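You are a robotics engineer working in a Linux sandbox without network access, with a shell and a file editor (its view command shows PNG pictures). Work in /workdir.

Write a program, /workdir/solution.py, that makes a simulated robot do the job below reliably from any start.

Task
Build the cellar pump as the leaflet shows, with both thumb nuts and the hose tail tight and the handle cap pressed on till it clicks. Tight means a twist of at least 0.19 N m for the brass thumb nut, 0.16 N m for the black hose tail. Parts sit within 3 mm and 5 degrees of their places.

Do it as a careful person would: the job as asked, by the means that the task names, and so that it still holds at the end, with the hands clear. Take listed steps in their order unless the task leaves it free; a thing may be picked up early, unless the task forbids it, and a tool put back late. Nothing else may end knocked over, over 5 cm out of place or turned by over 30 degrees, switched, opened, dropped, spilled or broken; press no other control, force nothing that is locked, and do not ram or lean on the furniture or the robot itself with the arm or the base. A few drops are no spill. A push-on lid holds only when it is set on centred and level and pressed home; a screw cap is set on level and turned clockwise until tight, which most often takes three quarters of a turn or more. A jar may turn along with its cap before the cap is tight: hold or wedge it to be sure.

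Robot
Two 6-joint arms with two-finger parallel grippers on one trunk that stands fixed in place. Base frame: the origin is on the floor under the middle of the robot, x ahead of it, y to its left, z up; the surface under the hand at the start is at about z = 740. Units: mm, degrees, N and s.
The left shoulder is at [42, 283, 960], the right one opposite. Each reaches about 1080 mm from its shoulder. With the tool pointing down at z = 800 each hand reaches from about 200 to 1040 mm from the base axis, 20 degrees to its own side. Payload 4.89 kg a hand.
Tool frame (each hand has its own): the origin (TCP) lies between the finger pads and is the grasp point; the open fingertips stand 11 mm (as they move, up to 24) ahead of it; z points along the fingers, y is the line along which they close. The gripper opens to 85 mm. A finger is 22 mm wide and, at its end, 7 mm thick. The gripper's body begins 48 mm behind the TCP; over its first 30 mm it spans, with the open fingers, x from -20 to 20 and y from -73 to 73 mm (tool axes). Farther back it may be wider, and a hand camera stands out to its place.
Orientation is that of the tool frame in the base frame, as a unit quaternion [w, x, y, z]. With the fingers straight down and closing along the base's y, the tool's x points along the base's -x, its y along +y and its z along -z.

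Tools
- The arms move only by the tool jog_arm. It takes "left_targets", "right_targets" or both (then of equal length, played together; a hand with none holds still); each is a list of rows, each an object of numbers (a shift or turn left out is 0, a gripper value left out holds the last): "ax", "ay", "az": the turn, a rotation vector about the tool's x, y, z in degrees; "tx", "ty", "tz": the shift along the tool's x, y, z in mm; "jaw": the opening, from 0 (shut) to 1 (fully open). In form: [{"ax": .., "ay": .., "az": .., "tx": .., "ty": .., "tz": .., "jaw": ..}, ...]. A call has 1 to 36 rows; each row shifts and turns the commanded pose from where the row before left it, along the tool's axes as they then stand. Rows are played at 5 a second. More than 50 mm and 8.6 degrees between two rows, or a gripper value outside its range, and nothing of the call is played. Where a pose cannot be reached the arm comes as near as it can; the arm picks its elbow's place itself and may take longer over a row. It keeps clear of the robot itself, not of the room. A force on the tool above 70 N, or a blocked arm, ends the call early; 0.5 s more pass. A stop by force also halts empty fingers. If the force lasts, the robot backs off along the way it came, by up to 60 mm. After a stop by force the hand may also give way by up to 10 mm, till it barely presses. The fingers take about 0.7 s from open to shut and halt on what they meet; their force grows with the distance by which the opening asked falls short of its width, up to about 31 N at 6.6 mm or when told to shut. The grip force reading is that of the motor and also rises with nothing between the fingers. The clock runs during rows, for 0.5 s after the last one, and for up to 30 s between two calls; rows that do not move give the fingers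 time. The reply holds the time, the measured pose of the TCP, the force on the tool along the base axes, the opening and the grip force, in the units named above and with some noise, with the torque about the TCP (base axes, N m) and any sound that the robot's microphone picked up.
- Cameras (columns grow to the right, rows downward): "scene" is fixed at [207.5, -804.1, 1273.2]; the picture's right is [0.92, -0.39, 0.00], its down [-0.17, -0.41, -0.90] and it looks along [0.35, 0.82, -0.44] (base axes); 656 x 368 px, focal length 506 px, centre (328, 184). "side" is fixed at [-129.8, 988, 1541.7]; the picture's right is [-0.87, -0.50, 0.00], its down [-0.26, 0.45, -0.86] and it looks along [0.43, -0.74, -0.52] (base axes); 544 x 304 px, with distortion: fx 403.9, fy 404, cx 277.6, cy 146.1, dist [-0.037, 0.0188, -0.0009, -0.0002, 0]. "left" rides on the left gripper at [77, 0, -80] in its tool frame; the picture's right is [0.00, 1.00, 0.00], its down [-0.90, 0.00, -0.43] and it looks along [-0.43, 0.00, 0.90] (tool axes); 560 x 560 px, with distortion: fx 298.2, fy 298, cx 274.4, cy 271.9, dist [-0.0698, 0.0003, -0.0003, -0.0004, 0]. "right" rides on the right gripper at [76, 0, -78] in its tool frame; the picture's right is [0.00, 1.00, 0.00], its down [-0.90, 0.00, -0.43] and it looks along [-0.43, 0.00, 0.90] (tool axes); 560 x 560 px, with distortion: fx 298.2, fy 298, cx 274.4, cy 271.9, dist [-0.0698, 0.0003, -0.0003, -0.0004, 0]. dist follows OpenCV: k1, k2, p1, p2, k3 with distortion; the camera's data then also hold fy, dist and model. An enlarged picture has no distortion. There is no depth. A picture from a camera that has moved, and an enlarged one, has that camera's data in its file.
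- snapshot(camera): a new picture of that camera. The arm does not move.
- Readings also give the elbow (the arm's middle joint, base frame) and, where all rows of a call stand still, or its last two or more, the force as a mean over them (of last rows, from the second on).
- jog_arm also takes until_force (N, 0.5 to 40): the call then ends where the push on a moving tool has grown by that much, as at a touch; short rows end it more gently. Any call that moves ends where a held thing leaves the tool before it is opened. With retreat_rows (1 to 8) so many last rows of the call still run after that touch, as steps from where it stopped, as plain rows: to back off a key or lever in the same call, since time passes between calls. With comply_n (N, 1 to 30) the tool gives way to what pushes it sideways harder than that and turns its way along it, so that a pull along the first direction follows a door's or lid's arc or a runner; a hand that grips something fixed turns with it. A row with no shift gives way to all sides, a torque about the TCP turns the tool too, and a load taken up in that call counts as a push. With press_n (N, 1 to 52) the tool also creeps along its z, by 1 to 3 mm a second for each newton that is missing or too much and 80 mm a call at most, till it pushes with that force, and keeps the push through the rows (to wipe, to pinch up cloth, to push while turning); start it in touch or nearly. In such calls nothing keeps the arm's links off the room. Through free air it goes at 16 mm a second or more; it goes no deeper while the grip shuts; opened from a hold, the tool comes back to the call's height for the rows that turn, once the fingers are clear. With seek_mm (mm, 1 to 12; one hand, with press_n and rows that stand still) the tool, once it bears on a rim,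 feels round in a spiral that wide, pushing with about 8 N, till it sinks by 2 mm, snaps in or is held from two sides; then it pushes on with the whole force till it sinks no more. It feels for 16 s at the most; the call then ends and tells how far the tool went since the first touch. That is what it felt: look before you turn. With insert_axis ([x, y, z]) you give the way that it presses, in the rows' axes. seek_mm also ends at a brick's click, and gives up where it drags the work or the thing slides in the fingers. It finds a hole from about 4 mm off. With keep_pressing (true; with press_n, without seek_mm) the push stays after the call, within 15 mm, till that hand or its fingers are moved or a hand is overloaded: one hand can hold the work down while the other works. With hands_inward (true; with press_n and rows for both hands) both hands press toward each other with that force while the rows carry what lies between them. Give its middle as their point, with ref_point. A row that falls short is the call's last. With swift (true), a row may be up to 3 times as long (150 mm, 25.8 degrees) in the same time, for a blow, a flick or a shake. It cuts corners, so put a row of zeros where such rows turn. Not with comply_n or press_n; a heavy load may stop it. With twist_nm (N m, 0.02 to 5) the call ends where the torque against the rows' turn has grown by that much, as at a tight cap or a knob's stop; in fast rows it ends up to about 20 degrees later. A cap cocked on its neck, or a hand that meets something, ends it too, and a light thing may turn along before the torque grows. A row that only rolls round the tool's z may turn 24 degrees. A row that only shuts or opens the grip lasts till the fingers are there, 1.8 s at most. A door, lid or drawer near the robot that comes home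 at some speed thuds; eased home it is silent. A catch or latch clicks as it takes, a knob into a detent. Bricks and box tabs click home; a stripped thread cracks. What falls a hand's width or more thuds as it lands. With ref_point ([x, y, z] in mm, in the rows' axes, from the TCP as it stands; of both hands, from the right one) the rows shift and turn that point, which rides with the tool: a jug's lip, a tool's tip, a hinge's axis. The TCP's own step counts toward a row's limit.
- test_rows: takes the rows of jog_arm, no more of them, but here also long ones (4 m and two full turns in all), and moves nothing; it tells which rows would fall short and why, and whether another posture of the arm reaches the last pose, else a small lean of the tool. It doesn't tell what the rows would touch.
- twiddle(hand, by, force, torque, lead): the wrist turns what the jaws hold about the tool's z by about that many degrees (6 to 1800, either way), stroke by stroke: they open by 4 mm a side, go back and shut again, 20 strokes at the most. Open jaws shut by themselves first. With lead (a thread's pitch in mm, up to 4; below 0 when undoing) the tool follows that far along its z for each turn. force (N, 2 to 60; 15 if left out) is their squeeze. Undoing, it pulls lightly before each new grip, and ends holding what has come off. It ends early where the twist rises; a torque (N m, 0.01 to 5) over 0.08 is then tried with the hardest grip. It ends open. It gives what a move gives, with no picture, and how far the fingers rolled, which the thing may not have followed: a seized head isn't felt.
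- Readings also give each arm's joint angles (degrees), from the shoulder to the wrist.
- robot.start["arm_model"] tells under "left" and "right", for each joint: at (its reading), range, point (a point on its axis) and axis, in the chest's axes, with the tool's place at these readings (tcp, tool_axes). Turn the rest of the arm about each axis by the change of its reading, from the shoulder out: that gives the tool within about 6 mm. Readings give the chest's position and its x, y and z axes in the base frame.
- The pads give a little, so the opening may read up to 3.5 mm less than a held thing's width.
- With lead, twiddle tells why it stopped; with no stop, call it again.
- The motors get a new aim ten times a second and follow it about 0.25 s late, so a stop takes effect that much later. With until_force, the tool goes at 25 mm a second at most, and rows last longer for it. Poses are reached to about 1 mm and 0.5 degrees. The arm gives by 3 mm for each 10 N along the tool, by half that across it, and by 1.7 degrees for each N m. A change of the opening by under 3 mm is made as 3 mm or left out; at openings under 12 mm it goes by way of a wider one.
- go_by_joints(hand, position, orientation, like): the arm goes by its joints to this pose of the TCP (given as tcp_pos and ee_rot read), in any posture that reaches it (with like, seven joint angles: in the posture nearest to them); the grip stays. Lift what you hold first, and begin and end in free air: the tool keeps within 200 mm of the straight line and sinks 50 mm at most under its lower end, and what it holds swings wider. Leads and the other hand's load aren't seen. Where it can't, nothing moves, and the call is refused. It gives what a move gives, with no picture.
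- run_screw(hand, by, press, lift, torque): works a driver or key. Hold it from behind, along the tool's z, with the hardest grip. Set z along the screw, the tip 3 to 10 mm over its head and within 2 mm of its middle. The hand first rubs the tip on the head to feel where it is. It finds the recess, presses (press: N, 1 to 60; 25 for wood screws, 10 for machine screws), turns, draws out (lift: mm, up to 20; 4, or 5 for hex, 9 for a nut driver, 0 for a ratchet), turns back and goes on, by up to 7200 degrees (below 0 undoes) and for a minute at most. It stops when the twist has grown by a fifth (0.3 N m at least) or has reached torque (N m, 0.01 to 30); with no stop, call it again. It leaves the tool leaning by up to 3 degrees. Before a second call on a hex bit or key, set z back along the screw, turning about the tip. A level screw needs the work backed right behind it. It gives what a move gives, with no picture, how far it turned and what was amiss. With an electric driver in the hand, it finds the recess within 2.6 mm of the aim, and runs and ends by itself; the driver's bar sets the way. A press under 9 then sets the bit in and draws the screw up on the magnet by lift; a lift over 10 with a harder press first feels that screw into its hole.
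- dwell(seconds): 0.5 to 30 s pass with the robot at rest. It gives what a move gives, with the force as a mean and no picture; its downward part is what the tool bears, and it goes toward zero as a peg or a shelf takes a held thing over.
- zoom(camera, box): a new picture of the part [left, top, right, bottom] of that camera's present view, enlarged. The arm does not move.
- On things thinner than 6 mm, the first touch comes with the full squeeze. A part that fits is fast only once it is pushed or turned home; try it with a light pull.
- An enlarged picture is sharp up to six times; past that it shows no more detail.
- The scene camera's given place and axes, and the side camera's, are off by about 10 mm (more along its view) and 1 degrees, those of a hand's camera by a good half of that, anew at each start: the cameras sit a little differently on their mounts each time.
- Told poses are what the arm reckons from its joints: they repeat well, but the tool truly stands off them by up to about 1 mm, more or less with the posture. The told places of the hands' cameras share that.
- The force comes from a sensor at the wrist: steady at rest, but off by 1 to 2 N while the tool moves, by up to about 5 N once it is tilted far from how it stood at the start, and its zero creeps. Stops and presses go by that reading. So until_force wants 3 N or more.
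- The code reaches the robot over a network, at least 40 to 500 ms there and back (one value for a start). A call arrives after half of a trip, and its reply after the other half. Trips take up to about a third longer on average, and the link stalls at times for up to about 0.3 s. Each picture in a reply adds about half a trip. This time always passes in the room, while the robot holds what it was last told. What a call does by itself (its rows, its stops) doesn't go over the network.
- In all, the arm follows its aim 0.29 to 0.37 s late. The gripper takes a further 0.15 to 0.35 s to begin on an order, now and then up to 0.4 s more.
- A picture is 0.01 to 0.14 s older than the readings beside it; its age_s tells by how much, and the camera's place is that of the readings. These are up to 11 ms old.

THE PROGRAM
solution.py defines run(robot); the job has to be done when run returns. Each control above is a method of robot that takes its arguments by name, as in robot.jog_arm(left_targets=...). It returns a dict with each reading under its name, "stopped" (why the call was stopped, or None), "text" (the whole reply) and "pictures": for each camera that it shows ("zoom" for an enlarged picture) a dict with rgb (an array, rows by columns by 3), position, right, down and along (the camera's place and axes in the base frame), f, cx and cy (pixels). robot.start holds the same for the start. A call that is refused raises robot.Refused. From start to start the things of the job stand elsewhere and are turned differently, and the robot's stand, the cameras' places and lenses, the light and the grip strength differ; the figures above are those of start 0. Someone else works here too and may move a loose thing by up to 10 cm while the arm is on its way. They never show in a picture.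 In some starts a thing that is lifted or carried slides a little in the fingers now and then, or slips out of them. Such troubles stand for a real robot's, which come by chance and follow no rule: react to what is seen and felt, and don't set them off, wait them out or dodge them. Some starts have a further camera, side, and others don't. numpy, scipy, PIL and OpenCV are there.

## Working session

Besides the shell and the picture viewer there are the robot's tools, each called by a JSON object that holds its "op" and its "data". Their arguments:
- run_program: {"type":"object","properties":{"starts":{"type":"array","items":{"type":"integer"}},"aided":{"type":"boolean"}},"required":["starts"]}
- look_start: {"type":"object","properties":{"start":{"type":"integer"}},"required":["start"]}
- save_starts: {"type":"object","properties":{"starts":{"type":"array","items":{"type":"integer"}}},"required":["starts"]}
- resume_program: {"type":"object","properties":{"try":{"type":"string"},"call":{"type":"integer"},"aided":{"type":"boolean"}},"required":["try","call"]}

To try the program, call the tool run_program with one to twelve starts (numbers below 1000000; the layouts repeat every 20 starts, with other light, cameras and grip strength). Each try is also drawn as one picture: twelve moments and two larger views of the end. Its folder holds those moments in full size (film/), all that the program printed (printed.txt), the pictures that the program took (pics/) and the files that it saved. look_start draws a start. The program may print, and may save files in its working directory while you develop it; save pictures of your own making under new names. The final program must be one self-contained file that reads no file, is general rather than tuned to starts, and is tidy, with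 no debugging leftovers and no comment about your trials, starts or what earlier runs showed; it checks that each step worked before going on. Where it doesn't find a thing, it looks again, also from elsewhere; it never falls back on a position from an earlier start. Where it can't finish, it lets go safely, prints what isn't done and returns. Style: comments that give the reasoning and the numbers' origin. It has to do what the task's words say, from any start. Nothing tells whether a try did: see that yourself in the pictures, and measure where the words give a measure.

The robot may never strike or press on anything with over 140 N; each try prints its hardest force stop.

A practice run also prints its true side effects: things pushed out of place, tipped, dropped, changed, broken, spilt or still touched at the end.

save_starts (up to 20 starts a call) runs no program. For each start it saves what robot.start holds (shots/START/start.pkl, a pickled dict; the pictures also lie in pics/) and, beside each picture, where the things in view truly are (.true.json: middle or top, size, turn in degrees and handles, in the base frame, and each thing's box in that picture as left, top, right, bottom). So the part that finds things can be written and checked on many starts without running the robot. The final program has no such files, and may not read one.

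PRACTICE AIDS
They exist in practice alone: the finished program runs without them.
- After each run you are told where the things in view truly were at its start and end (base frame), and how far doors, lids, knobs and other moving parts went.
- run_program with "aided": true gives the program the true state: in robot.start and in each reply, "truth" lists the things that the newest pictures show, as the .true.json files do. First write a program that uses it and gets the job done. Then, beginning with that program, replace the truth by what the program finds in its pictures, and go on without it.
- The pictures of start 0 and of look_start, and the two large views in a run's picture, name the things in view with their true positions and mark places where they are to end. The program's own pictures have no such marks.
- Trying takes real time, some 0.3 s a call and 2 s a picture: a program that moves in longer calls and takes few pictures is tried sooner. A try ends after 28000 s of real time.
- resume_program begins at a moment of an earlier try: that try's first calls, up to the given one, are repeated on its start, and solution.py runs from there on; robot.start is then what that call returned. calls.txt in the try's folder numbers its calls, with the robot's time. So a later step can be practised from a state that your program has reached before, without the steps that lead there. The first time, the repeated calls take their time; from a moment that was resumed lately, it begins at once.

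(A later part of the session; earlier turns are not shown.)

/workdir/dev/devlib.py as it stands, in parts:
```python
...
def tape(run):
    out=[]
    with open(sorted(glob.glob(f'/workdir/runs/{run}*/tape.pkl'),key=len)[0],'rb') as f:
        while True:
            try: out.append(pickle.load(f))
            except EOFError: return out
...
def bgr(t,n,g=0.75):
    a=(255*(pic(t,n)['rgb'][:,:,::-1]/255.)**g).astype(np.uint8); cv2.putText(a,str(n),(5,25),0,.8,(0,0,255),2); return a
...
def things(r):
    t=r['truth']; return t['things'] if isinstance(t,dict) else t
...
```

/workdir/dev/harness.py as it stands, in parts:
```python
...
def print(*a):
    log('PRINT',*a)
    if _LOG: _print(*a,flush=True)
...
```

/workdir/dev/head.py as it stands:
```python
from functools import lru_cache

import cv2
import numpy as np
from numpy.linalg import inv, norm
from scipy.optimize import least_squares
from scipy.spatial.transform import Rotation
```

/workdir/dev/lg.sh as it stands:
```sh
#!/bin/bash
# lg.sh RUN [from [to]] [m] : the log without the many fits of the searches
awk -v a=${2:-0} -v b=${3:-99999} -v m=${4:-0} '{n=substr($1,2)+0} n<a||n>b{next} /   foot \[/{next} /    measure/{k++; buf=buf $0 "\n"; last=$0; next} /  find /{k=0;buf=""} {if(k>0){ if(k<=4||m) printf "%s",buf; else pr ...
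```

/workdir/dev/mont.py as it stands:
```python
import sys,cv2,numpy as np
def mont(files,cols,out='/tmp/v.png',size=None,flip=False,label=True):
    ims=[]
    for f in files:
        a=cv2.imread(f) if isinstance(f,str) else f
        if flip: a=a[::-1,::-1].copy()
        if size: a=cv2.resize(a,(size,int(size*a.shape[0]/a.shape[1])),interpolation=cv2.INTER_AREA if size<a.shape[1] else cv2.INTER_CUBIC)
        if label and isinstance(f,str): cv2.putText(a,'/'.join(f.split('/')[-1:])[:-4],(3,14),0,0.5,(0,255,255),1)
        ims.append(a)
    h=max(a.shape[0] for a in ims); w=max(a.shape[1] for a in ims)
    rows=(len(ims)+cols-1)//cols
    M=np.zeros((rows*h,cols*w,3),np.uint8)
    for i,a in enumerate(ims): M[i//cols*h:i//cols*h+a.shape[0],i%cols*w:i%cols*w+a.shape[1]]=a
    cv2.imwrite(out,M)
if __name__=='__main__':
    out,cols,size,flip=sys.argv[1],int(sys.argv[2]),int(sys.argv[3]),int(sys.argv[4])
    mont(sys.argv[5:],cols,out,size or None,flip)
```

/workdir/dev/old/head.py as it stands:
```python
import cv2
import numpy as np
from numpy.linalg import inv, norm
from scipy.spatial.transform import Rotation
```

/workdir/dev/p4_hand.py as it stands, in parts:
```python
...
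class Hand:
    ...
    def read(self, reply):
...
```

```bash
cd /workdir/dev; cat > /tmp/a.py <<'E'
exec(open('/workdir/dev/devlib.py').read())
for run,n in (('018_start1',105),('018_start2',105),('018_start3',74),('018_start5',131),('018_start11',116),('018_start13',106),('018_start16',105),('016_start0',68),('017_start0',68),('017_start10',105),('017_start3',75)):
    t=tape(run); print('==',run)
    for k in range(n-3,n+2):
        name,kw,r=t[k]
        if name!='jog_arm': continue
        side='left' if 'left_targets' in kw else 'right'
        rows=kw[side+'_targets']
        s=[x for x in things(r) if 'seal' in x['name']] if 'truth' in r else []
        print(k,len(rows),[round(85*x['jaw']) for x in rows if 'jaw' in x],'tcp',r[side+'_tcp_pos'],'gap',r[side+'_finger_gap'],'grip',r[side+'_gripper_force'],'F',r[side+'_ft_force'],r['stopped'],[(x['centre'],x['size'],x['tilt']) for x in s])
E
python3 /tmp/a.py
```

```text
== 018_start1
102 21 [] tcp [693.5, 55.5, 784.6] gap 75.1 grip 0.1 F [0.4, -0.9, 0.3] None [([693.0, 55.0, 765.0], [59.0, 59.0, 8.0], 0)]
104 3 [52] tcp [693.3, 55.5, 789.4] gap 52.5 grip 0.6 F [0.0, -1.3, 2.9] None [([693.0, 56.0, 765.0], [59.0, 59.0, 8.0], 0)]
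105 2 [41] tcp [693.9, 55.4, 791.4] gap 41.4 grip 3.1 F [-1.6, -0.5, 6.2] None [([693.0, 56.0, 765.0], [59.0, 59.0, 8.0], 0)]
106 16 [] tcp [559.5, -94.3, 875.6] gap 40.7 grip 0.0 F [0.0, -1.3, 0.6] None [([693.0, 56.0, 765.0], [59.0, 59.0, 8.0], 0)]
== 018_start2
102 21 [] tcp [693.4, 205.4, 784.2] gap 75.3 grip 0.1 F [-0.4, -0.4, 0.3] None [([693.0, 205.0, 765.0], [59.0, 59.0, 8.0], 0)]
104 3 [52] tcp [693.3, 205.4, 788.7] gap 52.3 grip 0.2 F [-0.7, 0.0, 3.5] None [([693.0, 205.0, 765.0], [59.0, 59.0, 8.0], 0)]
105 2 [41] tcp [693.2, 205.4, 791.5] gap 41.0 grip 0.2 F [0.3, -0.1, -0.1] stopped in row 2 (left hand): the held thing left the tool; the commanded pose is now the measured one [([693.0, 205.0, 765.0], [59.0, 59.0, 8.0], 0)]
106 16 [] tcp [560.7, 55.1, 877.3] gap 41.0 grip 0.1 F [-0.4, -0.7, 0.8] None [([693.0, 205.0, 765.0], [59.0, 59.0, 8.0], 0)]
== 018_start3
71 20 [] tcp [793.0, 155.2, 782.5] gap 75.1 grip 0.0 F [-1.0, -0.3, 0.6] None [([793.0, 155.0, 765.0], [59.0, 59.0, 8.0], 0)]
73 3 [52] tcp [793.1, 155.2, 785.7] gap 52.9 grip 0.9 F [-0.6, -0.1, -0.4] None [([793.0, 155.0, 765.0], [59.0, 59.0, 8.0], 0)]
74 2 [41] tcp [793.1, 155.3, 786.2] gap 42.2 grip 2.0 F [-1.1, -0.6, 0.3] None [([793.0, 156.0, 765.0], [59.0, 59.0, 8.0], 0)]
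75 16 [] tcp [659.6, 4.4, 871.0] gap 42.2 grip 1.3 F [-0.7, -0.1, 0.3] None [([660.0, 5.0, 850.0], [59.0, 59.0, 8.0], 0)]
== 018_start5
128 21 [] tcp [742.2, 204.7, 785.1] gap 75.5 grip 0.1 F [-0.7, -0.1, 0.8] None [([743.0, 205.0, 765.0], [59.0, 59.0, 8.0], 0)]
130 3 [52] tcp [742.4, 204.5, 789.1] gap 51.7 grip 0.1 F [-0.9, 0.6, 1.7] None [([743.0, 205.0, 765.0], [59.0, 59.0, 8.0], 0)]
131 2 [41] tcp [742.4, 204.5, 791.2] gap 40.1 grip 1.5 F [-0.7, -0.1, 5.8] None [([743.0, 205.0, 765.0], [59.0, 59.0, 8.0], 0)]
132 16 [] tcp [608.6, 55.1, 877.7] gap 39.4 grip 0.0 F [-0.7, 0.4, 1.1] None [([743.0, 205.0, 765.0], [59.0, 59.0, 8.0], 0)]
== 018_start11
113 20 [] tcp [692.3, 104.6, 783.2] gap 75.2 grip 0.2 F [-0.1, -0.6, -1.1] None [([693.0, 105.0, 765.0], [59.0, 59.0, 8.0], 0)]
115 3 [52] tcp [692.4, 104.8, 786.5] gap 52.8 grip 0.5 F [0.4, -0.7, -1.4] None [([693.0, 105.0, 765.0], [59.0, 59.0, 8.0], 0)]
116 2 [41] tcp [692.4, 104.9, 786.9] gap 41.2 grip 1.5 F [0.3, -1.0, -0.1] None [([693.0, 105.0, 765.0], [59.0, 59.0, 8.0], 0)]
117 16 [] tcp [559.1, -45.7, 872.2] gap 40.8 grip 0.0 F [0.3, -0.2, -0.4] None [([692.0, 105.0, 765.0], [59.0, 59.0, 8.0], 0)]
== 018_start13
103 21 [] tcp [793.4, 155.4, 782.4] gap 75.5 grip 0.0 F [0.0, -0.1, 0.4] None [([793.0, 155.0, 765.0], [59.0, 59.0, 8.0], 0)]
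105 3 [52] tcp [793.4, 155.5, 785.8] gap 53.1 grip 0.9 F [0.1, -0.2, -0.2] None [([793.0, 155.0, 765.0], [59.0, 59.0, 8.0], 0)]
106 2 [41] tcp [793.2, 155.2, 786.3] gap 41.6 grip 1.5 F [0.3, -0.5, 1.5] None [([793.0, 155.0, 765.0], [59.0, 59.0, 8.0], 0)]
107 16 [] tcp [660.8, 4.9, 872.5] gap 41.3 grip 1.3 F [-0.5, -0.3, 0.3] None [([660.0, 5.0, 851.0], [59.0, 59.0, 8.0], 0)]
== 018_start16
102 2 [] tcp [844.0, 105.6, 783.7] gap 75.2 grip 0.1 F [-0.2, -0.2, 0.3] None [([843.0, 105.0, 765.0], [59.0, 59.0, 8.0], 0)]
103 2 [] tcp [843.2, 105.1, 783.2] gap 75.2 grip 0.0 F [-0.3, -0.4, 0.3] None [([843.0, 105.0, 765.0], [59.0, 59.0, 8.0], 0)]
104 3 [52] tcp [843.3, 105.1, 786.9] gap 52.7 grip 0.5 F [-0.3, -0.3, -0.2] None [([843.0, 105.0, 765.0], [59.0, 59.0, 8.0], 0)]
105 2 [41] tcp [843.2, 105.0, 787.7] gap 42.0 grip 1.4 F [-0.1, -0.2, 2.4] None [([843.0, 105.0, 765.0], [59.0, 59.0, 8.0], 0)]
106 16 [] tcp [710.0, -44.8, 873.9] gap 40.7 grip 0.0 F [0.1, -0.4, 0.8] None [([844.0, 108.0, 765.0], [59.0, 59.0, 8.0], 0)]
== 016_start0
65 2 [85] tcp [547.5, 187.3, 940.5] gap 84.8 grip 0.1 F [0.2, -0.4, 0.8] None [([693.0, 155.0, 765.0], [59.0, 59.0, 8.0], 0)]
67 7 [85] tcp [547.4, 187.8, 1010.1] gap 85.1 grip 0.1 F [1.1, -0.6, 0.3] None [([693.0, 155.0, 765.0], [59.0, 59.0, 8.0], 0)]
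68 9 [85] tcp [574.4, 244.8, 1130.4] gap 84.8 grip 0.1 F [1.0, -0.5, 0.4] None [([693.0, 155.0, 765.0], [59.0, 59.0, 8.0], 0)]
== 017_start0
65 2 [] tcp [559.5, 5.4, 855.6] gap 72.0 grip 30.5 F [0.2, -0.5, -0.5] None [([693.0, 155.0, 765.0], [59.0, 59.0, 8.0], 0)]
66 2 [] tcp [559.5, 5.5, 855.6] gap 72.0 grip 30.5 F [0.2, -0.3, -0.5] None [([693.0, 155.0, 765.0], [59.0, 59.0, 8.0], 0)]
67 2 [] tcp [560.5, 5.0, 856.3] gap 72.0 grip 30.8 F [0.7, -0.3, -0.6] None [([693.0, 155.0, 765.0], [59.0, 59.0, 8.0], 0)]
68 30 [] tcp [560.4, 5.0, 802.1] gap 72.0 grip 30.4 F [0.5, -0.7, -0.1] stopped in row 30 (left hand): the force on the tool changed by as much as was asked; the commanded pose now lies on the row's line, as far along as the tool got [([693.0, 155.0, 765.0], [59.0, 59.0, 8.0], 0)]
69 7 [82] tcp [560.4, 4.9, 866.1] gap 82.3 grip 0.1 F [1.2, -0.3, 0.1] None [([693.0, 155.0, 765.0], [59.0, 59.0, 8.0], 0)]
== 017_start10
103 2 [] tcp [490.9, 49.3, 969.1] gap 26.5 grip 0.1 F [-0.6, 0.4, 0.1] None [([743.0, 155.0, 765.0], [59.0, 59.0, 8.0], 0)]
104 2 [0] tcp [490.9, 49.3, 969.1] gap 9.9 grip 22.5 F [-1.1, 0.3, 0.4] None [([743.0, 155.0, 765.0], [59.0, 59.0, 8.0], 0)]
105 2 [32] tcp [489.8, 5.1, 952.9] gap 31.6 grip 0.0 F [-0.3, 3.7, -0.1] None [([743.0, 155.0, 765.0], [59.0, 59.0, 8.0], 0)]
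106 5 [] tcp [490.9, 92.1, 1011.6] gap 9.9 grip 22.9 F [-0.5, -0.2, -0.2] None [([743.0, 155.0, 765.0], [59.0, 59.0, 8.0], 0)]
== 017_start3
73 21 [] tcp [792.7, 155.0, 784.0] gap 75.1 grip 0.0 F [-0.7, -0.3, 0.8] None [([793.0, 155.0, 765.0], [59.0, 59.0, 8.0], 0)]
75 2 [41] tcp [792.7, 155.0, 784.7] gap 42.2 grip 1.0 F [-0.5, 0.0, 1.8] None [([793.0, 155.0, 765.0], [59.0, 59.0, 8.0], 0)]
76 16 [] tcp [659.3, 4.5, 870.7] gap 42.2 grip 0.7 F [-0.8, -0.4, 0.4] None [([659.0, 4.0, 851.0], [59.0, 59.0, 8.0], 0)]
```

```bash
cd /workdir; dev/lg.sh 018_start13 104 | grep -v "^#[0-9]* [0-9]*s  *measure"; cd dev; cat > /tmp/a.py <<'E'
exec(open('/workdir/dev/devlib.py').read())
t=tape('018_start13')
ims=[bgr(t,n) for n in range(102,120) if t[n][0]=='zoom' and 'refused' not in t[n][2]][:6]
t=tape('018_start3')
ims+=[bgr(t,n) for n in (72,76,80)]
mont(ims,3,size=480)
t=tape('018_start13')
for k in range(107,118):
    name,kw,r=t[k]
    if name!='jog_arm': continue
    side='left'
    s=[x for x in things(r) if 'seal' in x['name']] if 'truth' in r else []
    print(k,list(kw),'tcp',r[side+'_tcp_pos'],'gap',r[side+'_finger_gap'],'grip',r[side+'_gripper_force'],'F',r[side+'_ft_force'],r['stopped'],[(x['centre'],x['size'],x['tilt']) for x in s])
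E
python3 /tmp/a.py
```

```text
#106 264s closed 41.6 [ 0.3 -0.5 1.5]
#108 269s survey left [-0.21 -0.29 -0.22] [ 0.02 -0.02 -0.1 ] 0.6
#108 269s held sealing ring 0.71 [ 1.21 0.4 -1.67] [-0.14 -1.11 -0. ]
#108 269s believed [661.68 5.31 848.56]
#108 269s TRUTH {'name': 'blue sealing ring', 'centre': [660.0, 5.0, 851.0], 'yaw': -90.0, 'tilt': 0, 'foot_top_z': [847.0, 855.0]}
#108 269s off [ -2.06 0.79 -43.77] 0.98 grasp [-0.95 0.4 27.94] [ 0.02 0. -1. ]
#110 275s lowered True 1.08 [-0.14 -3.52 18.16] [-0.6 -8.5 3.6] 41.9
#111 275s survey left [-0.47 -0.36 -0.17] [-0.01 0. -0.1 ] 0.52
#111 275s sits sealing ring 0.26 [ 0.57 0.91 -1.71] [ 0.38 0.8 -0. ]
#111 275s TRUTH {'name': 'blue sealing ring', 'centre': [659.0, 6.0, 816.0], 'yaw': -91.0, 'tilt': 26, 'foot_top_z': [799.0, 833.0]}
#111 275s held sealing ring 0.15 [ 0.33 -0.3 0.18] [-0.05 0.18 0. ]
#111 275s believed [659.64 2.41 822.94]
#111 275s TRUTH {'name': 'blue sealing ring', 'centre': [659.0, 6.0, 816.0], 'yaw': -91.0, 'tilt': 26, 'foot_top_z': [799.0, 833.0]}
#111 275s PRINT With the sealing ring: the sealing ring is not seen in the fingers.
#114 282s survey left [-0.53 -0.33 -0.15] [ 0.02 -0.01 -0.1 ] 0.5
#115 282s survey right [-0.63 -0.36 -0.38] [-0.04 -0.01 -0.09] 0.46
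#115 282s held sealing ring 0.05 [-0.31 -0.4 -4.43] [-0. -0.7 0. ]
#115 282s believed [661.1 8.31 849.55]
#115 282s TRUTH {'name': 'blue sealing ring', 'centre': [659.0, 3.0, 807.0], 'yaw': -90.0, 'tilt': 9, 'foot_top_z': [798.0, 816.0]}
#115 282s PRINT With the sealing ring: the sealing ring is not seen in the fingers.
#120 306s grip left [601.96 205.67 773.77 -0.03 -0.08 0.23] merit 3.91 of 48
#122 307s find sealing ring 0.0 (array([-199.68, -59.24, -1.46]), 0)
#122 307s PRINT With the sealing ring: the sealing ring is not where it was.
#123 311s PRINT Stopped, as the sealing ring failed 3 times. Not done: sealing ring, motor, thumb nut, thumb nut, valve poppet, hose tail, handle cap
#124 314s PRINT sim 314 cpu 64 calls 124
107 ['swift', 'left_targets'] tcp [660.8, 4.9, 872.5] gap 41.3 grip 1.3 F [-0.5, -0.3, 0.3] None [([660.0, 5.0, 851.0], [59.0, 59.0, 8.0], 0)]
109 ['swift', 'left_targets'] tcp [659.5, 5.5, 864.6] gap 41.3 grip 1.9 F [-0.3, 0.0, 0.1] None [([659.0, 5.0, 843.0], [59.0, 59.0, 8.0], 1)]
110 ['left_targets', 'until_force'] tcp [659.1, 2.1, 846.9] gap 41.9 grip 4.7 F [-0.6, -8.5, 3.6] stopped in row 8 (left hand): the force on the tool changed by as much as was asked; the commanded pose now lies on the row's line, as far along as the tool got [([659.0, 6.0, 816.0], [59.0, 59.0, 8.0], 26)]
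112 ['swift', 'left_targets'] tcp [660.7, 7.7, 873.5] gap 40.8 grip 0.1 F [-0.1, -0.3, -0.2] None [([659.0, 3.0, 807.0], [59.0, 59.0, 8.0], 9)]
113 ['swift', 'right_targets'] tcp [660.8, 7.8, 873.4] gap 40.8 grip 0.0 F [-0.7, -0.2, -0.5] None [([659.0, 3.0, 807.0], [59.0, 59.0, 8.0], 9)]
116 ['right_targets'] tcp [660.7, 7.6, 873.4] gap 40.8 grip 0.1 F [-0.7, -0.2, -0.5] None [([659.0, 3.0, 807.0], [59.0, 59.0, 8.0], 9)]
117 ['swift', 'right_targets'] tcp [660.6, 7.6, 873.4] gap 40.8 grip 0.0 F [-0.8, -0.5, -0.3] None [([659.0, 3.0, 807.0], [59.0, 59.0, 8.0], 9)]
```

View /tmp/v.png

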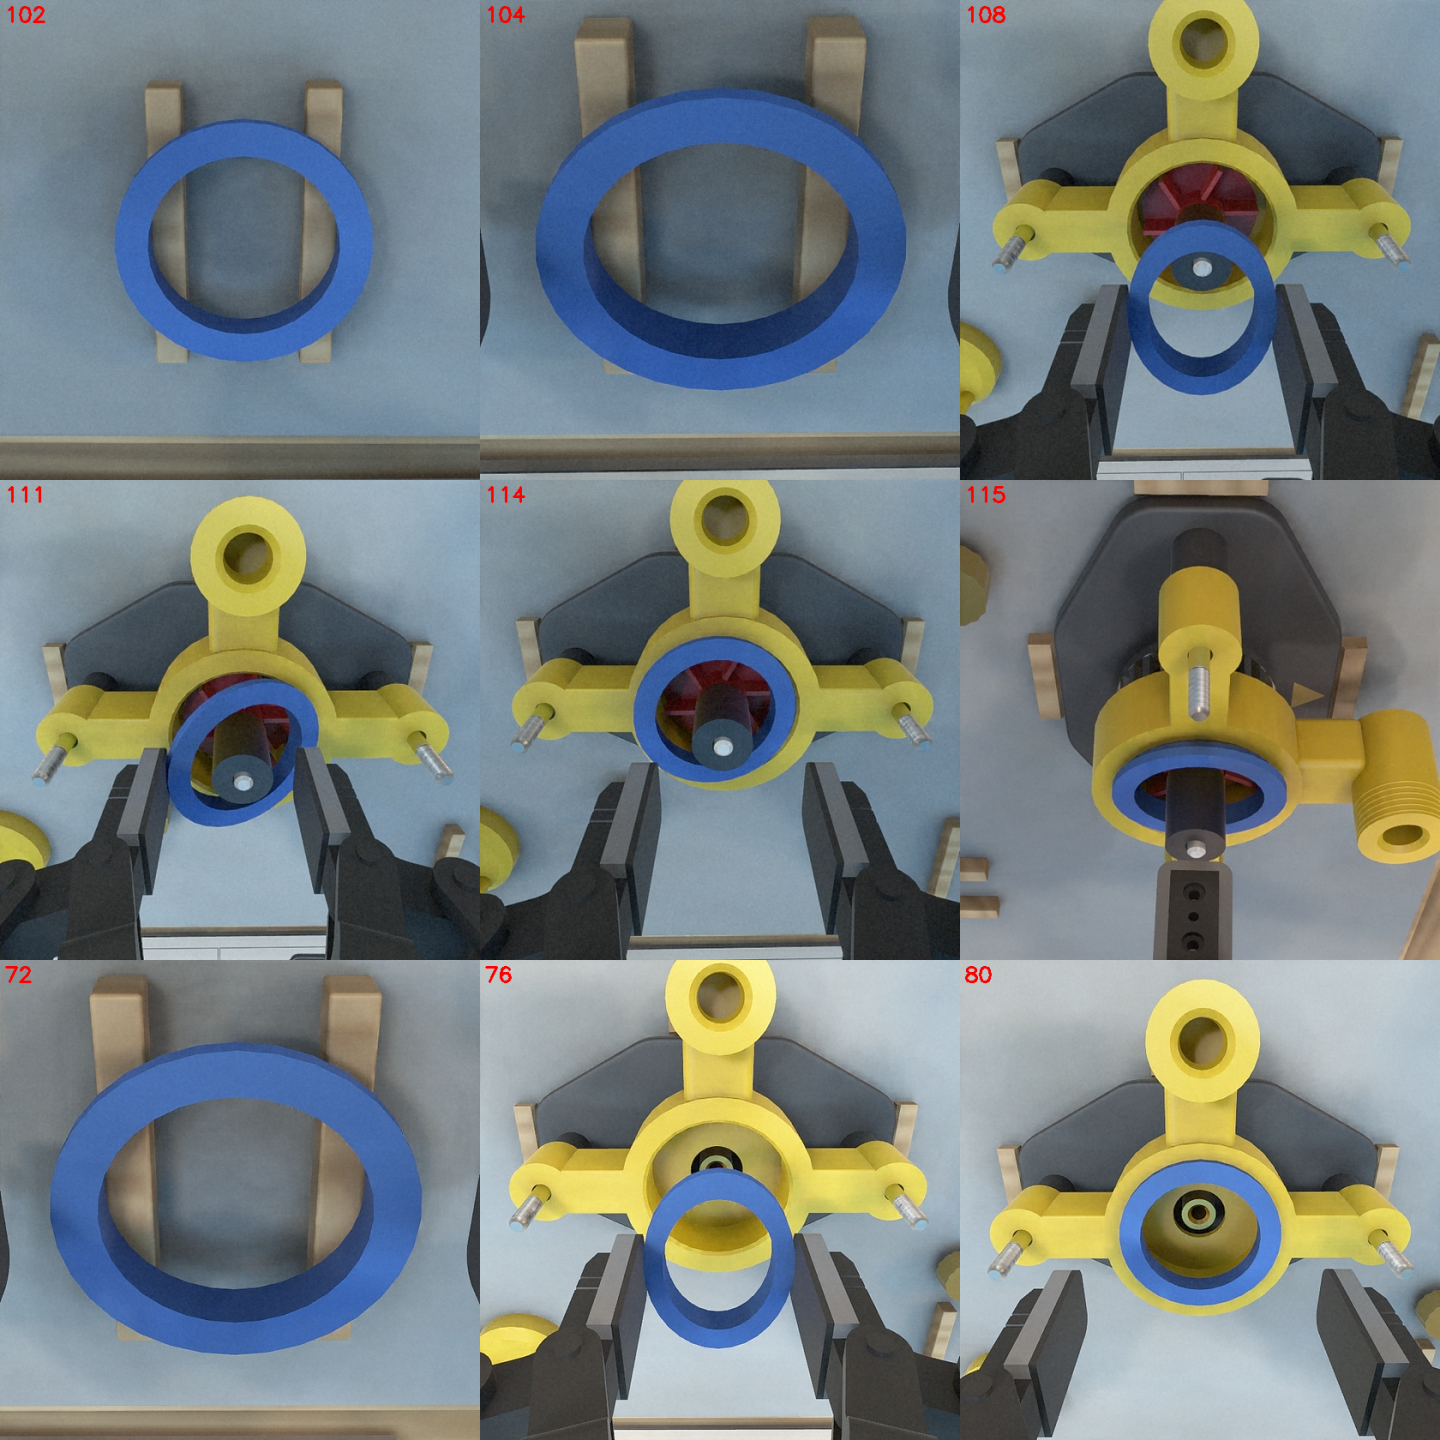

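```bash
cd /workdir; dev/lg.sh 018_start5 40 100 | grep -v "^#[0-9]* [0-9]*s  *measure"; echo; dev/lg.sh 018_start11 86 110 | grep -v "^#[0-9]* [0-9]*s  *measure"; for s in 2 3 11 13 16 19; do grep " find " runs/018_start$s/log.txt | head -10 | cut -c1-110; done
```

```text
#44 77s find casing 0.67 (array([-304.49, 21.47, 21.55]), 0)
#44 77s find motor 0.54 (array([373.14, 33.31, 38.65]), 15)
#44 77s find handle cap 0.56 (array([222.08, 99.88, 21.09]), 0)
#44 77s find impeller 0.6 (array([-38.27, 160.37, 21.42]), 0)
#44 77s find hose tail 0.6 (array([ 323.43, -118.95, 10.84]), 83)
#44 77s find sealing ring 0.68 (array([-150.07, 132.58, 13.26]), 0)
#44 77s find strainer ring 0.64 (array([-156.31, -134.68, 4.29]), 16)
#44 77s find thumb nut 0.75 (array([-110.27, 40.9 , 8.14]), 0)
#44 77s find thumb nut 0.68 (array([-210.91, 130.19, 8.06]), 0)
#44 77s find valve poppet 0.47 (array([184.8 , -37.34, 14.55]), 0)
#44 77s grip left [470.31 211.75 770.27 -0.66 -16.19 14.98] merit 9.49 of 144
#47 114s find strainer ring 0.75 (array([-156.6 , -133.61, 4.41]), 17)
#50 123s closed 57.1 [0.8 0.8 1.3]
#52 128s survey left [-0.24 0.37 -0.62] [-0.01 0.01 0.14] 0.54
#52 128s held strainer ring 0.7 [-0.39 0.44 -0.3 ] [0.14 0. 0. ]
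#52 128s believed [609.19 56.11 810.63]
#52 128s TRUTH {'name': 'slotted strainer ring', 'centre': [610.0, 56.0, 812.0], 'yaw': -30.0, 'tilt': 1, 'foot_top_z': [802.0, 822.0]}
#52 128s off [ 0.07 -0.69 -39.35] 0.52 grasp [-0.24 0.26 23.67] [ 0. 0. -1.]
#57 138s lowered True [-0.08 -0.04 -0.75] [-0.3 -0.2 1. ] [ 0.02 -0.07 0.01]
#59 140s survey left [-0.16 0.2 -0.52] [-0.01 -0.01 0.19] 0.65
#59 140s sits strainer ring 0.74 [ 0.03 -0.14 -0.79] [-0.12 -0.09 0. ]
#59 140s TRUTH {'name': 'slotted strainer ring', 'centre': [610.0, 55.0, 772.0], 'yaw': -30.0, 'tilt': 0, 'foot_top_z': [762.0, 782.0]}
#59 140s #### checkpoint 0 cpu 45.45 real 271
#59 140s grip left [630.59 359.69 774.19 0.09 0.02 -36.31] merit 13.37 of 12
#61 144s find casing 0.78 (array([-304.66, 22.16, 21.11]), 0)
#62 151s PRINT With the casing: the fingers met something on their way to the casing.
#68 156s find casing 0.65 (array([-240.36, 9.55, 21.42]), 0)
#68 156s grip left [618.64 295.57 774.06 0.02 -0.05 -35.84] merit 13.35 of 12
#71 179s find casing 0.79 (array([-240.46, 10.43, 21.18]), 0)
#74 190s closed 72.1 [-0.6 0.5 0.9]
#76 195s survey left [ 0.18 -0.02 0.26] [-0.02 -0.05 -0.07] 0.6
#76 195s held casing 0.64 [-0.26 -0.11 -0.05] [-0.14 0.11 -0.03]
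#76 195s believed [608.78 55.45 866.26]
#76 195s TRUTH {'name': 'yellow pump casing', 'centre': [586.0, 55.0, 867.0], 'yaw': -90.0, 'tilt': 0, 'foot_top_z': [845.0, 890.0]}
#76 195s off [ 0.23 -0.42 -62. ] 0.23 grasp [-0.18 0.27 22.94] [ 0. -0. -1.]
#81 208s lowered True [ 0.31 -0.32 -1. ] [-0.4 0.1 1.4] [ 0. -0.08 0.02]
#83 210s survey left [-0.03 -0.05 -0.5 ] [-0.05 -0.03 0. ] 0.56
#83 210s sits casing 0.74 [ 0.48 0.23 -0.28] [ 1.08 0.06 -0. ]
#83 210s TRUTH {'name': 'yellow pump casing', 'centre': [586.0, 54.0, 804.0], 'yaw': -90.0, 'tilt': 1, 'foot_top_z': [780.0, 827.0]}
#83 210s #### checkpoint 1 cpu 68.01 real 366
#83 210s grip right [543.9 -94.76 822.61 0. 0. -0.03] merit 16.71 of 144
#86 217s find shaft 0.74 (array([149.34, -64.36, 32.99]), 0)
#90 224s closed 6.1 [-0.1 -0.3 0.1]
#93 232s survey right [-1.09 0.61 0.01] [-0.02 0.03 0.08] 0.67
#94 232s survey left [ 1.09 0.05 -0.45] [-0.07 -0.08 -0.02] 0.62
#94 232s held shaft 0.84 [-0.11 -0.23 0.82] [-0.08 -0.27 0. ]
#94 232s believed [608.62 56.09 833.9 ]
#94 232s TRUTH {'name': 'white ceramic shaft', 'centre': [609.0, 55.0, 834.0], 'yaw': -90.0, 'tilt': 0, 'foot_top_z': [801.0, 867.0]}
#94 232s off [ 1.03 0.4 -34.89] 0.42 grasp [-0.04 0.11 69.8 ] [-0. 0. -1.]
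#99 240s lowered True [ 0.45 -0.32 17.09] [-0.6 -0.3 -0.3] [-0.05 0.03 0.01]
#99 240s lowered True [ 0.45 -0.32 17.09] [-0.6 -0.3 -0.3] [-0.05 0.03 0.01]
#100 240s survey right [-0.77 0.65 -0.1 ] [-0.02 0.03 0.1 ] 0.66

#87 230s find impeller 0.64 (array([221.6 , 22.71, 21.47]), 0)
#90 238s closed 20.0 [0.1 0.1 0.8]
#91 241s ~ jog_arm heard: thud | stopped in row 9 (right hand): the held thing left the tool; the commanded pose is now the measured one
#91 241s PRINT With the impeller: an arm was stopped: stopped in row 9 (right hand): the held thing left the tool; the commanded pose is now the measured one.
#97 247s find impeller 0.64 (array([206.8 , 21.69, 21.53]), 0)
#97 247s grip right [ 579.77 -251.99 800.29 0.03 -0.06 -0.38] merit 16.89 of 72
#100 259s find impeller 0.64 (array([207.02, 21.67, 21.53]), 0)
#103 268s closed 20.0 [-0.1 0.1 1. ]
#105 272s survey right [-0.22 0.52 0.15] [-0.01 0. 0.36] 0.64
#105 272s held impeller 0.59 [-0.24 0.59 -0.12] [0.24 0.3 0. ]
#105 272s believed [559.42 -44.97 866.9 ]
#105 272s TRUTH {'name': 'red impeller', 'centre': [559.0, -45.0, 867.0], 'yaw': -20.0, 'tilt': 0, 'foot_top_z': [846.0, 889.0]}
#105 272s off [ 0.48 -0.03 -59.44] 0.39 grasp [-0.11 0.24 47.6 ] [ 0. -0.01 -1. ]
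#107 282s lowered True [ 0.32 -0.02 -0.46] [0. 0.6 1.6] [-0.05 0.01 0.01]
#109 284s survey right [-0.37 0.47 0.08] [-0.03 0.01 0.37] 0.66
#109 284s sits impeller 0.54 [ 0.11 0.32 -0.01] [ 0.69 0.08 -0. ]
#109 284s TRUTH {'name': 'red impeller', 'centre': [560.0, -45.0, 807.0], 'yaw': -20.0, 'tilt': 0, 'foot_top_z': [786.0, 829.0]}
#109 284s #### checkpoint 3 cpu 57.95 real 429
#109 284s grip left [691.97 104.14 784.65 0. 0.08 -0.38] merit 16.7 of 144
#44 73s   find casing 0.68 (array([-290.02,   -6.12,   21.77]), 0)
#44 73s   find motor 0.51 (array([327.5 , 126.2 ,  44.13]), 0)
#44 73s   find handle cap 0.64 (array([ 67.15, 146.3 ,  21.16]), 0)
#44 73s   find impeller 0.63 (array([159.31,  19.56,  21.45]), 0)
#44 73s   find hose tail 0.62 (array([342.55, -21.34,  13.48]), 113)
#44 73s   find sealing ring 0.72 (array([-150.46,  132.1 ,   13.2 ]), 0)
#44 73s   find strainer ring 0.72 (array([-164.3 ,  -27.46,    9.81]), 0)
#44 73s   find thumb nut 0.75 (array([-71.52, 158.75,   8.22]), 0)
#44 73s   find thumb nut 0.71 (array([-12.59, 114.18,   8.07]), 0)
#44 73s   find valve poppet 0.37 (array([ 283.37, -117.78,   14.53]), 0)
#44 74s   find casing 0.69 (array([-353.6 ,   68.29,   21.53]), 0)
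#44 74s   find motor 0.52 (array([368.96,  79.71,  42.2 ]), 8)
#44 74s   find handle cap 0.6 (array([114.82, 134.88,  20.58]), 0)
#44 74s   find impeller 0.62 (array([203.9 , 145.96,  21.08]), 0)
#44 74s   find hose tail 0.64 (array([ 139.78, -163.04,    6.04]), 104)
#44 74s   find sealing ring 0.74 (array([-149.94,  132.45,   12.76]), 0)
#44 74s   find strainer ring 0.69 (array([-182.92, -102.5 ,    9.9 ]), 0)
#44 74s   find thumb nut 0.81 (array([-222.57,   31.83,    7.6 ]), 11)
#44 74s   find thumb nut 0.73 (array([-132.98,   71.43,    7.68]), 0)
#44 74s   find valve poppet 0.4 (array([ 260.04, -105.98,   14.55]), 0)
#44 88s   find casing 0.67 (array([-346.37,   56.52,   21.73]), 0)
#44 88s   find motor 0.51 (array([270.53, 127.01,  43.99]), 0)
#44 88s   find handle cap 0.58 (array([ 91.02, 105.97,  20.82]), 0)
#44 88s   find impeller 0.68 (array([221.48,  22.88,  21.51]), 0)
#44 88s   find hose tail 0.53 (array([418.1 , -68.8 ,   5.82]), 104)
#44 88s   find sealing ring 0.7 (array([-150.04,  131.49,   13.62]), 0)
#44 88s   find strainer ring 0.68 (array([-177.62, -129.86,    6.4 ]), 19)
#44 88s   find thumb nut 0.65 (array([-127.86,   20.9 ,    8.09]), 0)
#44 88s   find thumb nut 0.63 (array([-37.56, 130.04,   8.3 ]), 0)
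#44 88s   find valve poppet 0.46 (array([190.5 , -72.5 ,  14.49]), 0)
#44 84s   find casing 0.7 (array([-312.94,    6.7 ,   21.6 ]), 0)
#44 84s   find motor 0.5 (array([362.48,  74.98,  42.28]), 11)
#44 84s   find handle cap 0.6 (array([145.99, 113.78,  20.6 ]), 0)
#44 84s   find impeller 0.66 (array([-40.86, 106.71,  20.92]), 0)
#44 84s   find hose tail 0.74 (array([ 212.61, -158.89,    6.03]), 104)
#44 84s   find sealing ring 0.76 (array([-149.96,  132.85,   12.39]), 1)
#44 84s   find strainer ring 0.62 (array([-156.8 , -135.45,    3.88]), 16)
#44 84s   find thumb nut 0.65 (array([50.96, 80.62,  7.74]), 0)
#44 84s   find thumb nut 0.6 (array([219.79, 177.78,   7.86]), 0)
#44 84s   find valve poppet 0.51 (array([232.12, -26.81,  14.57]), 0)
#42 78s   find casing 0.67 (array([-291.73,  -18.91,   21.85]), 0)
#42 78s   find motor 0.47 (array([299.33, 122.91,  44.08]), 0)
#42 78s   find handle cap 0.52 (array([175.52, 162.21,  20.25]), 0)
#42 78s   find impeller 0.56 (array([189.68,  79.94,  20.88]), 0)
#42 78s   find hose tail 0.46 (array([ 398.45, -115.64,    6.01]), 108)
#42 78s   find sealing ring 0.73 (array([-149.75,  132.63,   11.96]), 0)
#42 78s   find strainer ring 0.63 (array([-164.27, -128.68,    5.99]), 20)
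#42 78s   find thumb nut 0.72 (array([-75.55,  91.62,   7.24]), 0)
#42 78s   find thumb nut 0.64 (array([91.33, 91.67,  7.4 ]), 0)
#42 78s   find valve poppet 0.38 (array([ 267.06, -100.67,   14.55]), 0)
#44 71s   find casing 0.68 (array([-342.86,   34.27,   21.77]), 13)
#44 71s   find motor 0.47 (array([316.24,  74.49,  44.03]), 0)
#44 71s   find handle cap 0.6 (array([123.16, 116.88,  19.82]), 0)
#44 71s   find impeller 0.63 (array([160.68,  18.73,  20.05]), 0)
#44 71s   find hose tail 0.51 (array([ 310.56, -137.46,   10.42]), 87)
#44 71s   find sealing ring 0.72 (array([-149.8 ,  131.55,   11.76]), 0)
#44 71s   find strainer ring 0.71 (array([-173.01, -112.94,    9.86]), 0)
#44 71s   find thumb nut 0.83 (array([151.38, -70.24,   7.17]), 3)
#44 71s   find thumb nut 0.72 (array([196.3 , 112.52,   7.16]), 0)
#44 71s   find valve poppet 0.44 (array([ 201.05, -165.33,    2.48]), 0)
```

```bash
cd /workdir; dev/lg.sh 018_start5 94 125 | cut -c1-170; for s in 1 2 11 13 16; do grep -E "lowered|held shaft|off " runs/018_start$s/log.txt | grep -A2 "held shaft" | cut -c1-150; done
```

```text
#94 232s survey left [ 1.09 0.05 -0.45] [-0.07 -0.08 -0.02] 0.62
#94 232s measure shaft [ 0.4 -1.03 48.89] [-0.06 -0.41] -0.08 [0.66 0.84]
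#94 232s held shaft 0.84 [-0.11 -0.23 0.82] [-0.08 -0.27 0. ]
#94 232s believed [608.62 56.09 833.9 ]
#94 232s TRUTH {'name': 'white ceramic shaft', 'centre': [609.0, 55.0, 834.0], 'yaw': -90.0, 'tilt': 0, 'foot_top_z': [801.0, 867.0]}
#94 232s off [ 1.03 0.4 -34.89] 0.42 grasp [-0.04 0.11 69.8 ] [-0. 0. -1.]
#99 240s lowered True [ 0.45 -0.32 17.09] [-0.6 -0.3 -0.3] [-0.05 0.03 0.01]
#99 240s lowered True [ 0.45 -0.32 17.09] [-0.6 -0.3 -0.3] [-0.05 0.03 0.01]
#100 240s survey right [-0.77 0.65 -0.1 ] [-0.02 0.03 0.1 ] 0.66
#101 240s survey left [ 0.8 0.04 -0.29] [-0.08 -0.05 -0.04] 0.57
#101 240s measure shaft [-0.25 0.52 9.59] [0.04 0.08] 0.07 [0.52 0.81]
#101 240s measure shaft [-0.17 0.51 17.72] [ 0.03 -0.04] 0.11 [0.52 0.8 ]
#101 240s measure shaft [-0.04 0.49 20.44] [-0.01 -0.28] 0.07 [0.45 0.82]
#101 240s sits shaft 0.82 [-0.04 0.49 6.44] [-0.01 -0.28 0. ]
#101 240s TRUTH {'name': 'white ceramic shaft', 'centre': [610.0, 55.0, 817.0], 'yaw': -90.0, 'tilt': 0, 'foot_top_z': [784.0, 850.0]}
#101 240s measure shaft [-0.27 0.55 31.02] [0.13 0.1 ] -0.09 [0.58 0.82]
#101 240s held shaft 0.82 [-0.06 0.07 -0.18] [ 0.07 -0.06 0. ]
#101 240s believed [610.13 56.15 815.92]
#101 240s TRUTH {'name': 'white ceramic shaft', 'centre': [610.0, 55.0, 817.0], 'yaw': -90.0, 'tilt': 0, 'foot_top_z': [784.0, 850.0]}
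#103 243s survey right [-0.78 0.46 -0.19] [-0.03 0.03 0.09] 0.67
#104 243s survey left [ 1.03 0.08 -0.42] [-0.07 -0.08 -0.02] 0.61
#104 243s measure shaft [-0.4 0.59 48.49] [0.04 0.22] -0.1 [0.68 0.83]
#104 243s held shaft 0.83 [ 0.29 -0.38 0.08] [-0.21 0. -0. ]
#104 243s believed [610.04 56.23 833.3 ]
#104 243s TRUTH {'name': 'white ceramic shaft', 'centre': [610.0, 55.0, 834.0], 'yaw': -90.0, 'tilt': 0, 'foot_top_z': [801.0, 867.0]}
#104 243s off [ -0.59 -0.4 -34.49] 0.22 grasp [ 0.27 -0.13 69.9 ] [-0.01 0.01 -1. ]
#109 254s lowered True [ 0.46 -0.28 -0.31] [0.1 0.2 0.7] [-0.03 0. 0.02]
#111 256s survey right [-0.98 0.29 0.07] [-0.04 0.02 0.1 ] 0.69
#112 256s survey left [ 0.55 0.08 -0.15] [-0.07 -0.04 -0.02] 0.55
#112 256s measure shaft [ 0.03 0.01 13.46] [ 0.01 -0.02] 0.12 [0.72 0.76]
#112 256s measure shaft [ 0.03 0.02 13.48] [ 0.01 -0.02] 0.12 [0.72 0.76]
#112 256s measure shaft [ 0. -0.03 24.9 ] [-0.07 0.03] 0.12 [0.52 0.77]
#112 256s sits shaft 0.76 [ 0.03 0.01 -0.54] [ 0.01 -0.02 -0. ]
#112 256s TRUTH {'name': 'white ceramic shaft', 'centre': [610.0, 55.0, 799.0], 'yaw': -90.0, 'tilt': 0, 'foot_top_z': [766.0, 832.0]}
#112 256s #### checkpoint 2 cpu 72.18 real 432
#112 256s grip left [769.38 93.42 800.38 -0.05 0.03 -0.03] merit 15.09 of 144
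#115 264s find impeller 0.65 (array([-38.06, 161.09, 21.36]), 0)
#117 269s measure impeller [-38.14 161.11 -0.69] [ 0.11 -0.01] 0.02 [0.65]
#117 269s measure impeller [-38.13 161.23 -0.87] [-0.08 0. ] -0.01 [0.63 0.63]
#118 271s closed 19.0 [-0.3 0.5 1.2]
#120 275s survey left [ 0.09 -0.08 -0.7 ] [-0.07 -0.01 0.02] 0.67
#120 275s measure impeller [ 0.1 0.09 95.61] [0.22 0.24] -0.02 [0.58]
#120 275s held impeller 0.58 [-0.04 0.26 -0.12] [0.15 0.11 0. ]
#120 275s believed [609.06 54.95 868.41]
#120 275s TRUTH {'name': 'red impeller', 'centre': [610.0, 55.0, 869.0], 'yaw': 72.0, 'tilt': 0, 'foot_top_z': [848.0, 891.0]}
#120 275s off [ -0.09 0.1 -61.61] 0.32 grasp [-0.41 0.04 49.29] [ 0. -0. -1.]
#123 285s lowered True [ 0.38 -0.29 -0.19] [-0.2 0.4 1.2] [-0.03 -0.04 0. ]
#125 287s survey left [-0.05 -0.04 -0.51] [-0.09 0.01 0.04] 0.7
#125 287s measure impeller [ 0.12 0.21 33.86] [ 0.33 -0.01] -0.22 [0.59]
#125 287s measure impeller [ 0.12 0.2 33.92] [ 0.36 -0.01] -0.22 [0.59]
#125 287s measure impeller [ 0.12 0.17 33.99] [ 0.37 -0. ] -0.21 [0.59]
#125 287s sits impeller 0.59 [ 0.12 0.21 -0.14] [ 0.33 -0.01 0. ]
#125 287s TRUTH {'name': 'red impeller', 'centre': [610.0, 55.0, 807.0], 'yaw': 72.0, 'tilt': 0, 'foot_top_z': [786.0, 829.0]}
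#125 287s #### checkpoint 3 cpu 74.09 real 468
#125 287s grip left [741.65 205.21 786.49 0.01 0.07 29.97] merit 13.21 of 144
#81 186s   held shaft 0.8 [0.06 0.59 0.07] [ 0.13  0.44 -0.  ]
#81 186s   off [ -0.75  -0.09 -35.36] 0.48 grasp [-0.26 -0.06 70.42] [ 0.   -0.01 -1.  ]
#83 192s   lowered True [-0.01 -0.16  0.06] [-0.5  0.   0.2] [-0.02 -0.13  0.  ]
#77 179s   held shaft 0.83 [-0.12 -0.41  0.62] [ 0.12 -0.6   0.  ]
#77 179s   off [  0.79   0.51 -35.75] 0.52 grasp [-0.44  0.12 71.53] [ 0.    0.01 -1.  ]
#82 189s   lowered True [-0.05  0.4  -0.35] [ 0.  -0.4  0.5] [-0.03 -0.09  0.01]
#78 209s   held shaft 0.83 [ 0.2  -0.81  1.12] [-0.01 -0.26  0.  ]
#78 209s   off [  0.83  -0.6  -35.1 ] 0.14 grasp [ 0.18 -0.2  71.37] [ 0.  0. -1.]
#81 219s   lowered True [-0.13 -0.33 -0.5 ] [0.1 0.4 0.5] [-0.02 -0.04 -0.01]
#82 206s   held shaft 0.75 [ 0.24 -0.1   0.63] [-0.03 -0.01  0.  ]
#82 206s   off [ -0.38  -0.41 -35.08] 0.08 grasp [-0.24 -0.24 71.5 ] [-0.  0. -1.]
#85 215s   lowered True [-0.34 -0.07 -0.63] [-0.4  0.1  0.4] [-0.01 -0.08  0.  ]
#76 196s   held shaft 0.79 [-0.2  -0.19  1.05] [0.05 0.42 0.  ]
#76 196s   off [  0.5   -1.24 -35.72] 0.69 grasp [ 0.09  0.2  71.78] [-0.   -0.01 -1.  ]
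#81 207s   lowered True [-0.45 -0.1  -0.18] [0.4 0.8 1.2] [-0.09 -0.01  0.02]
```

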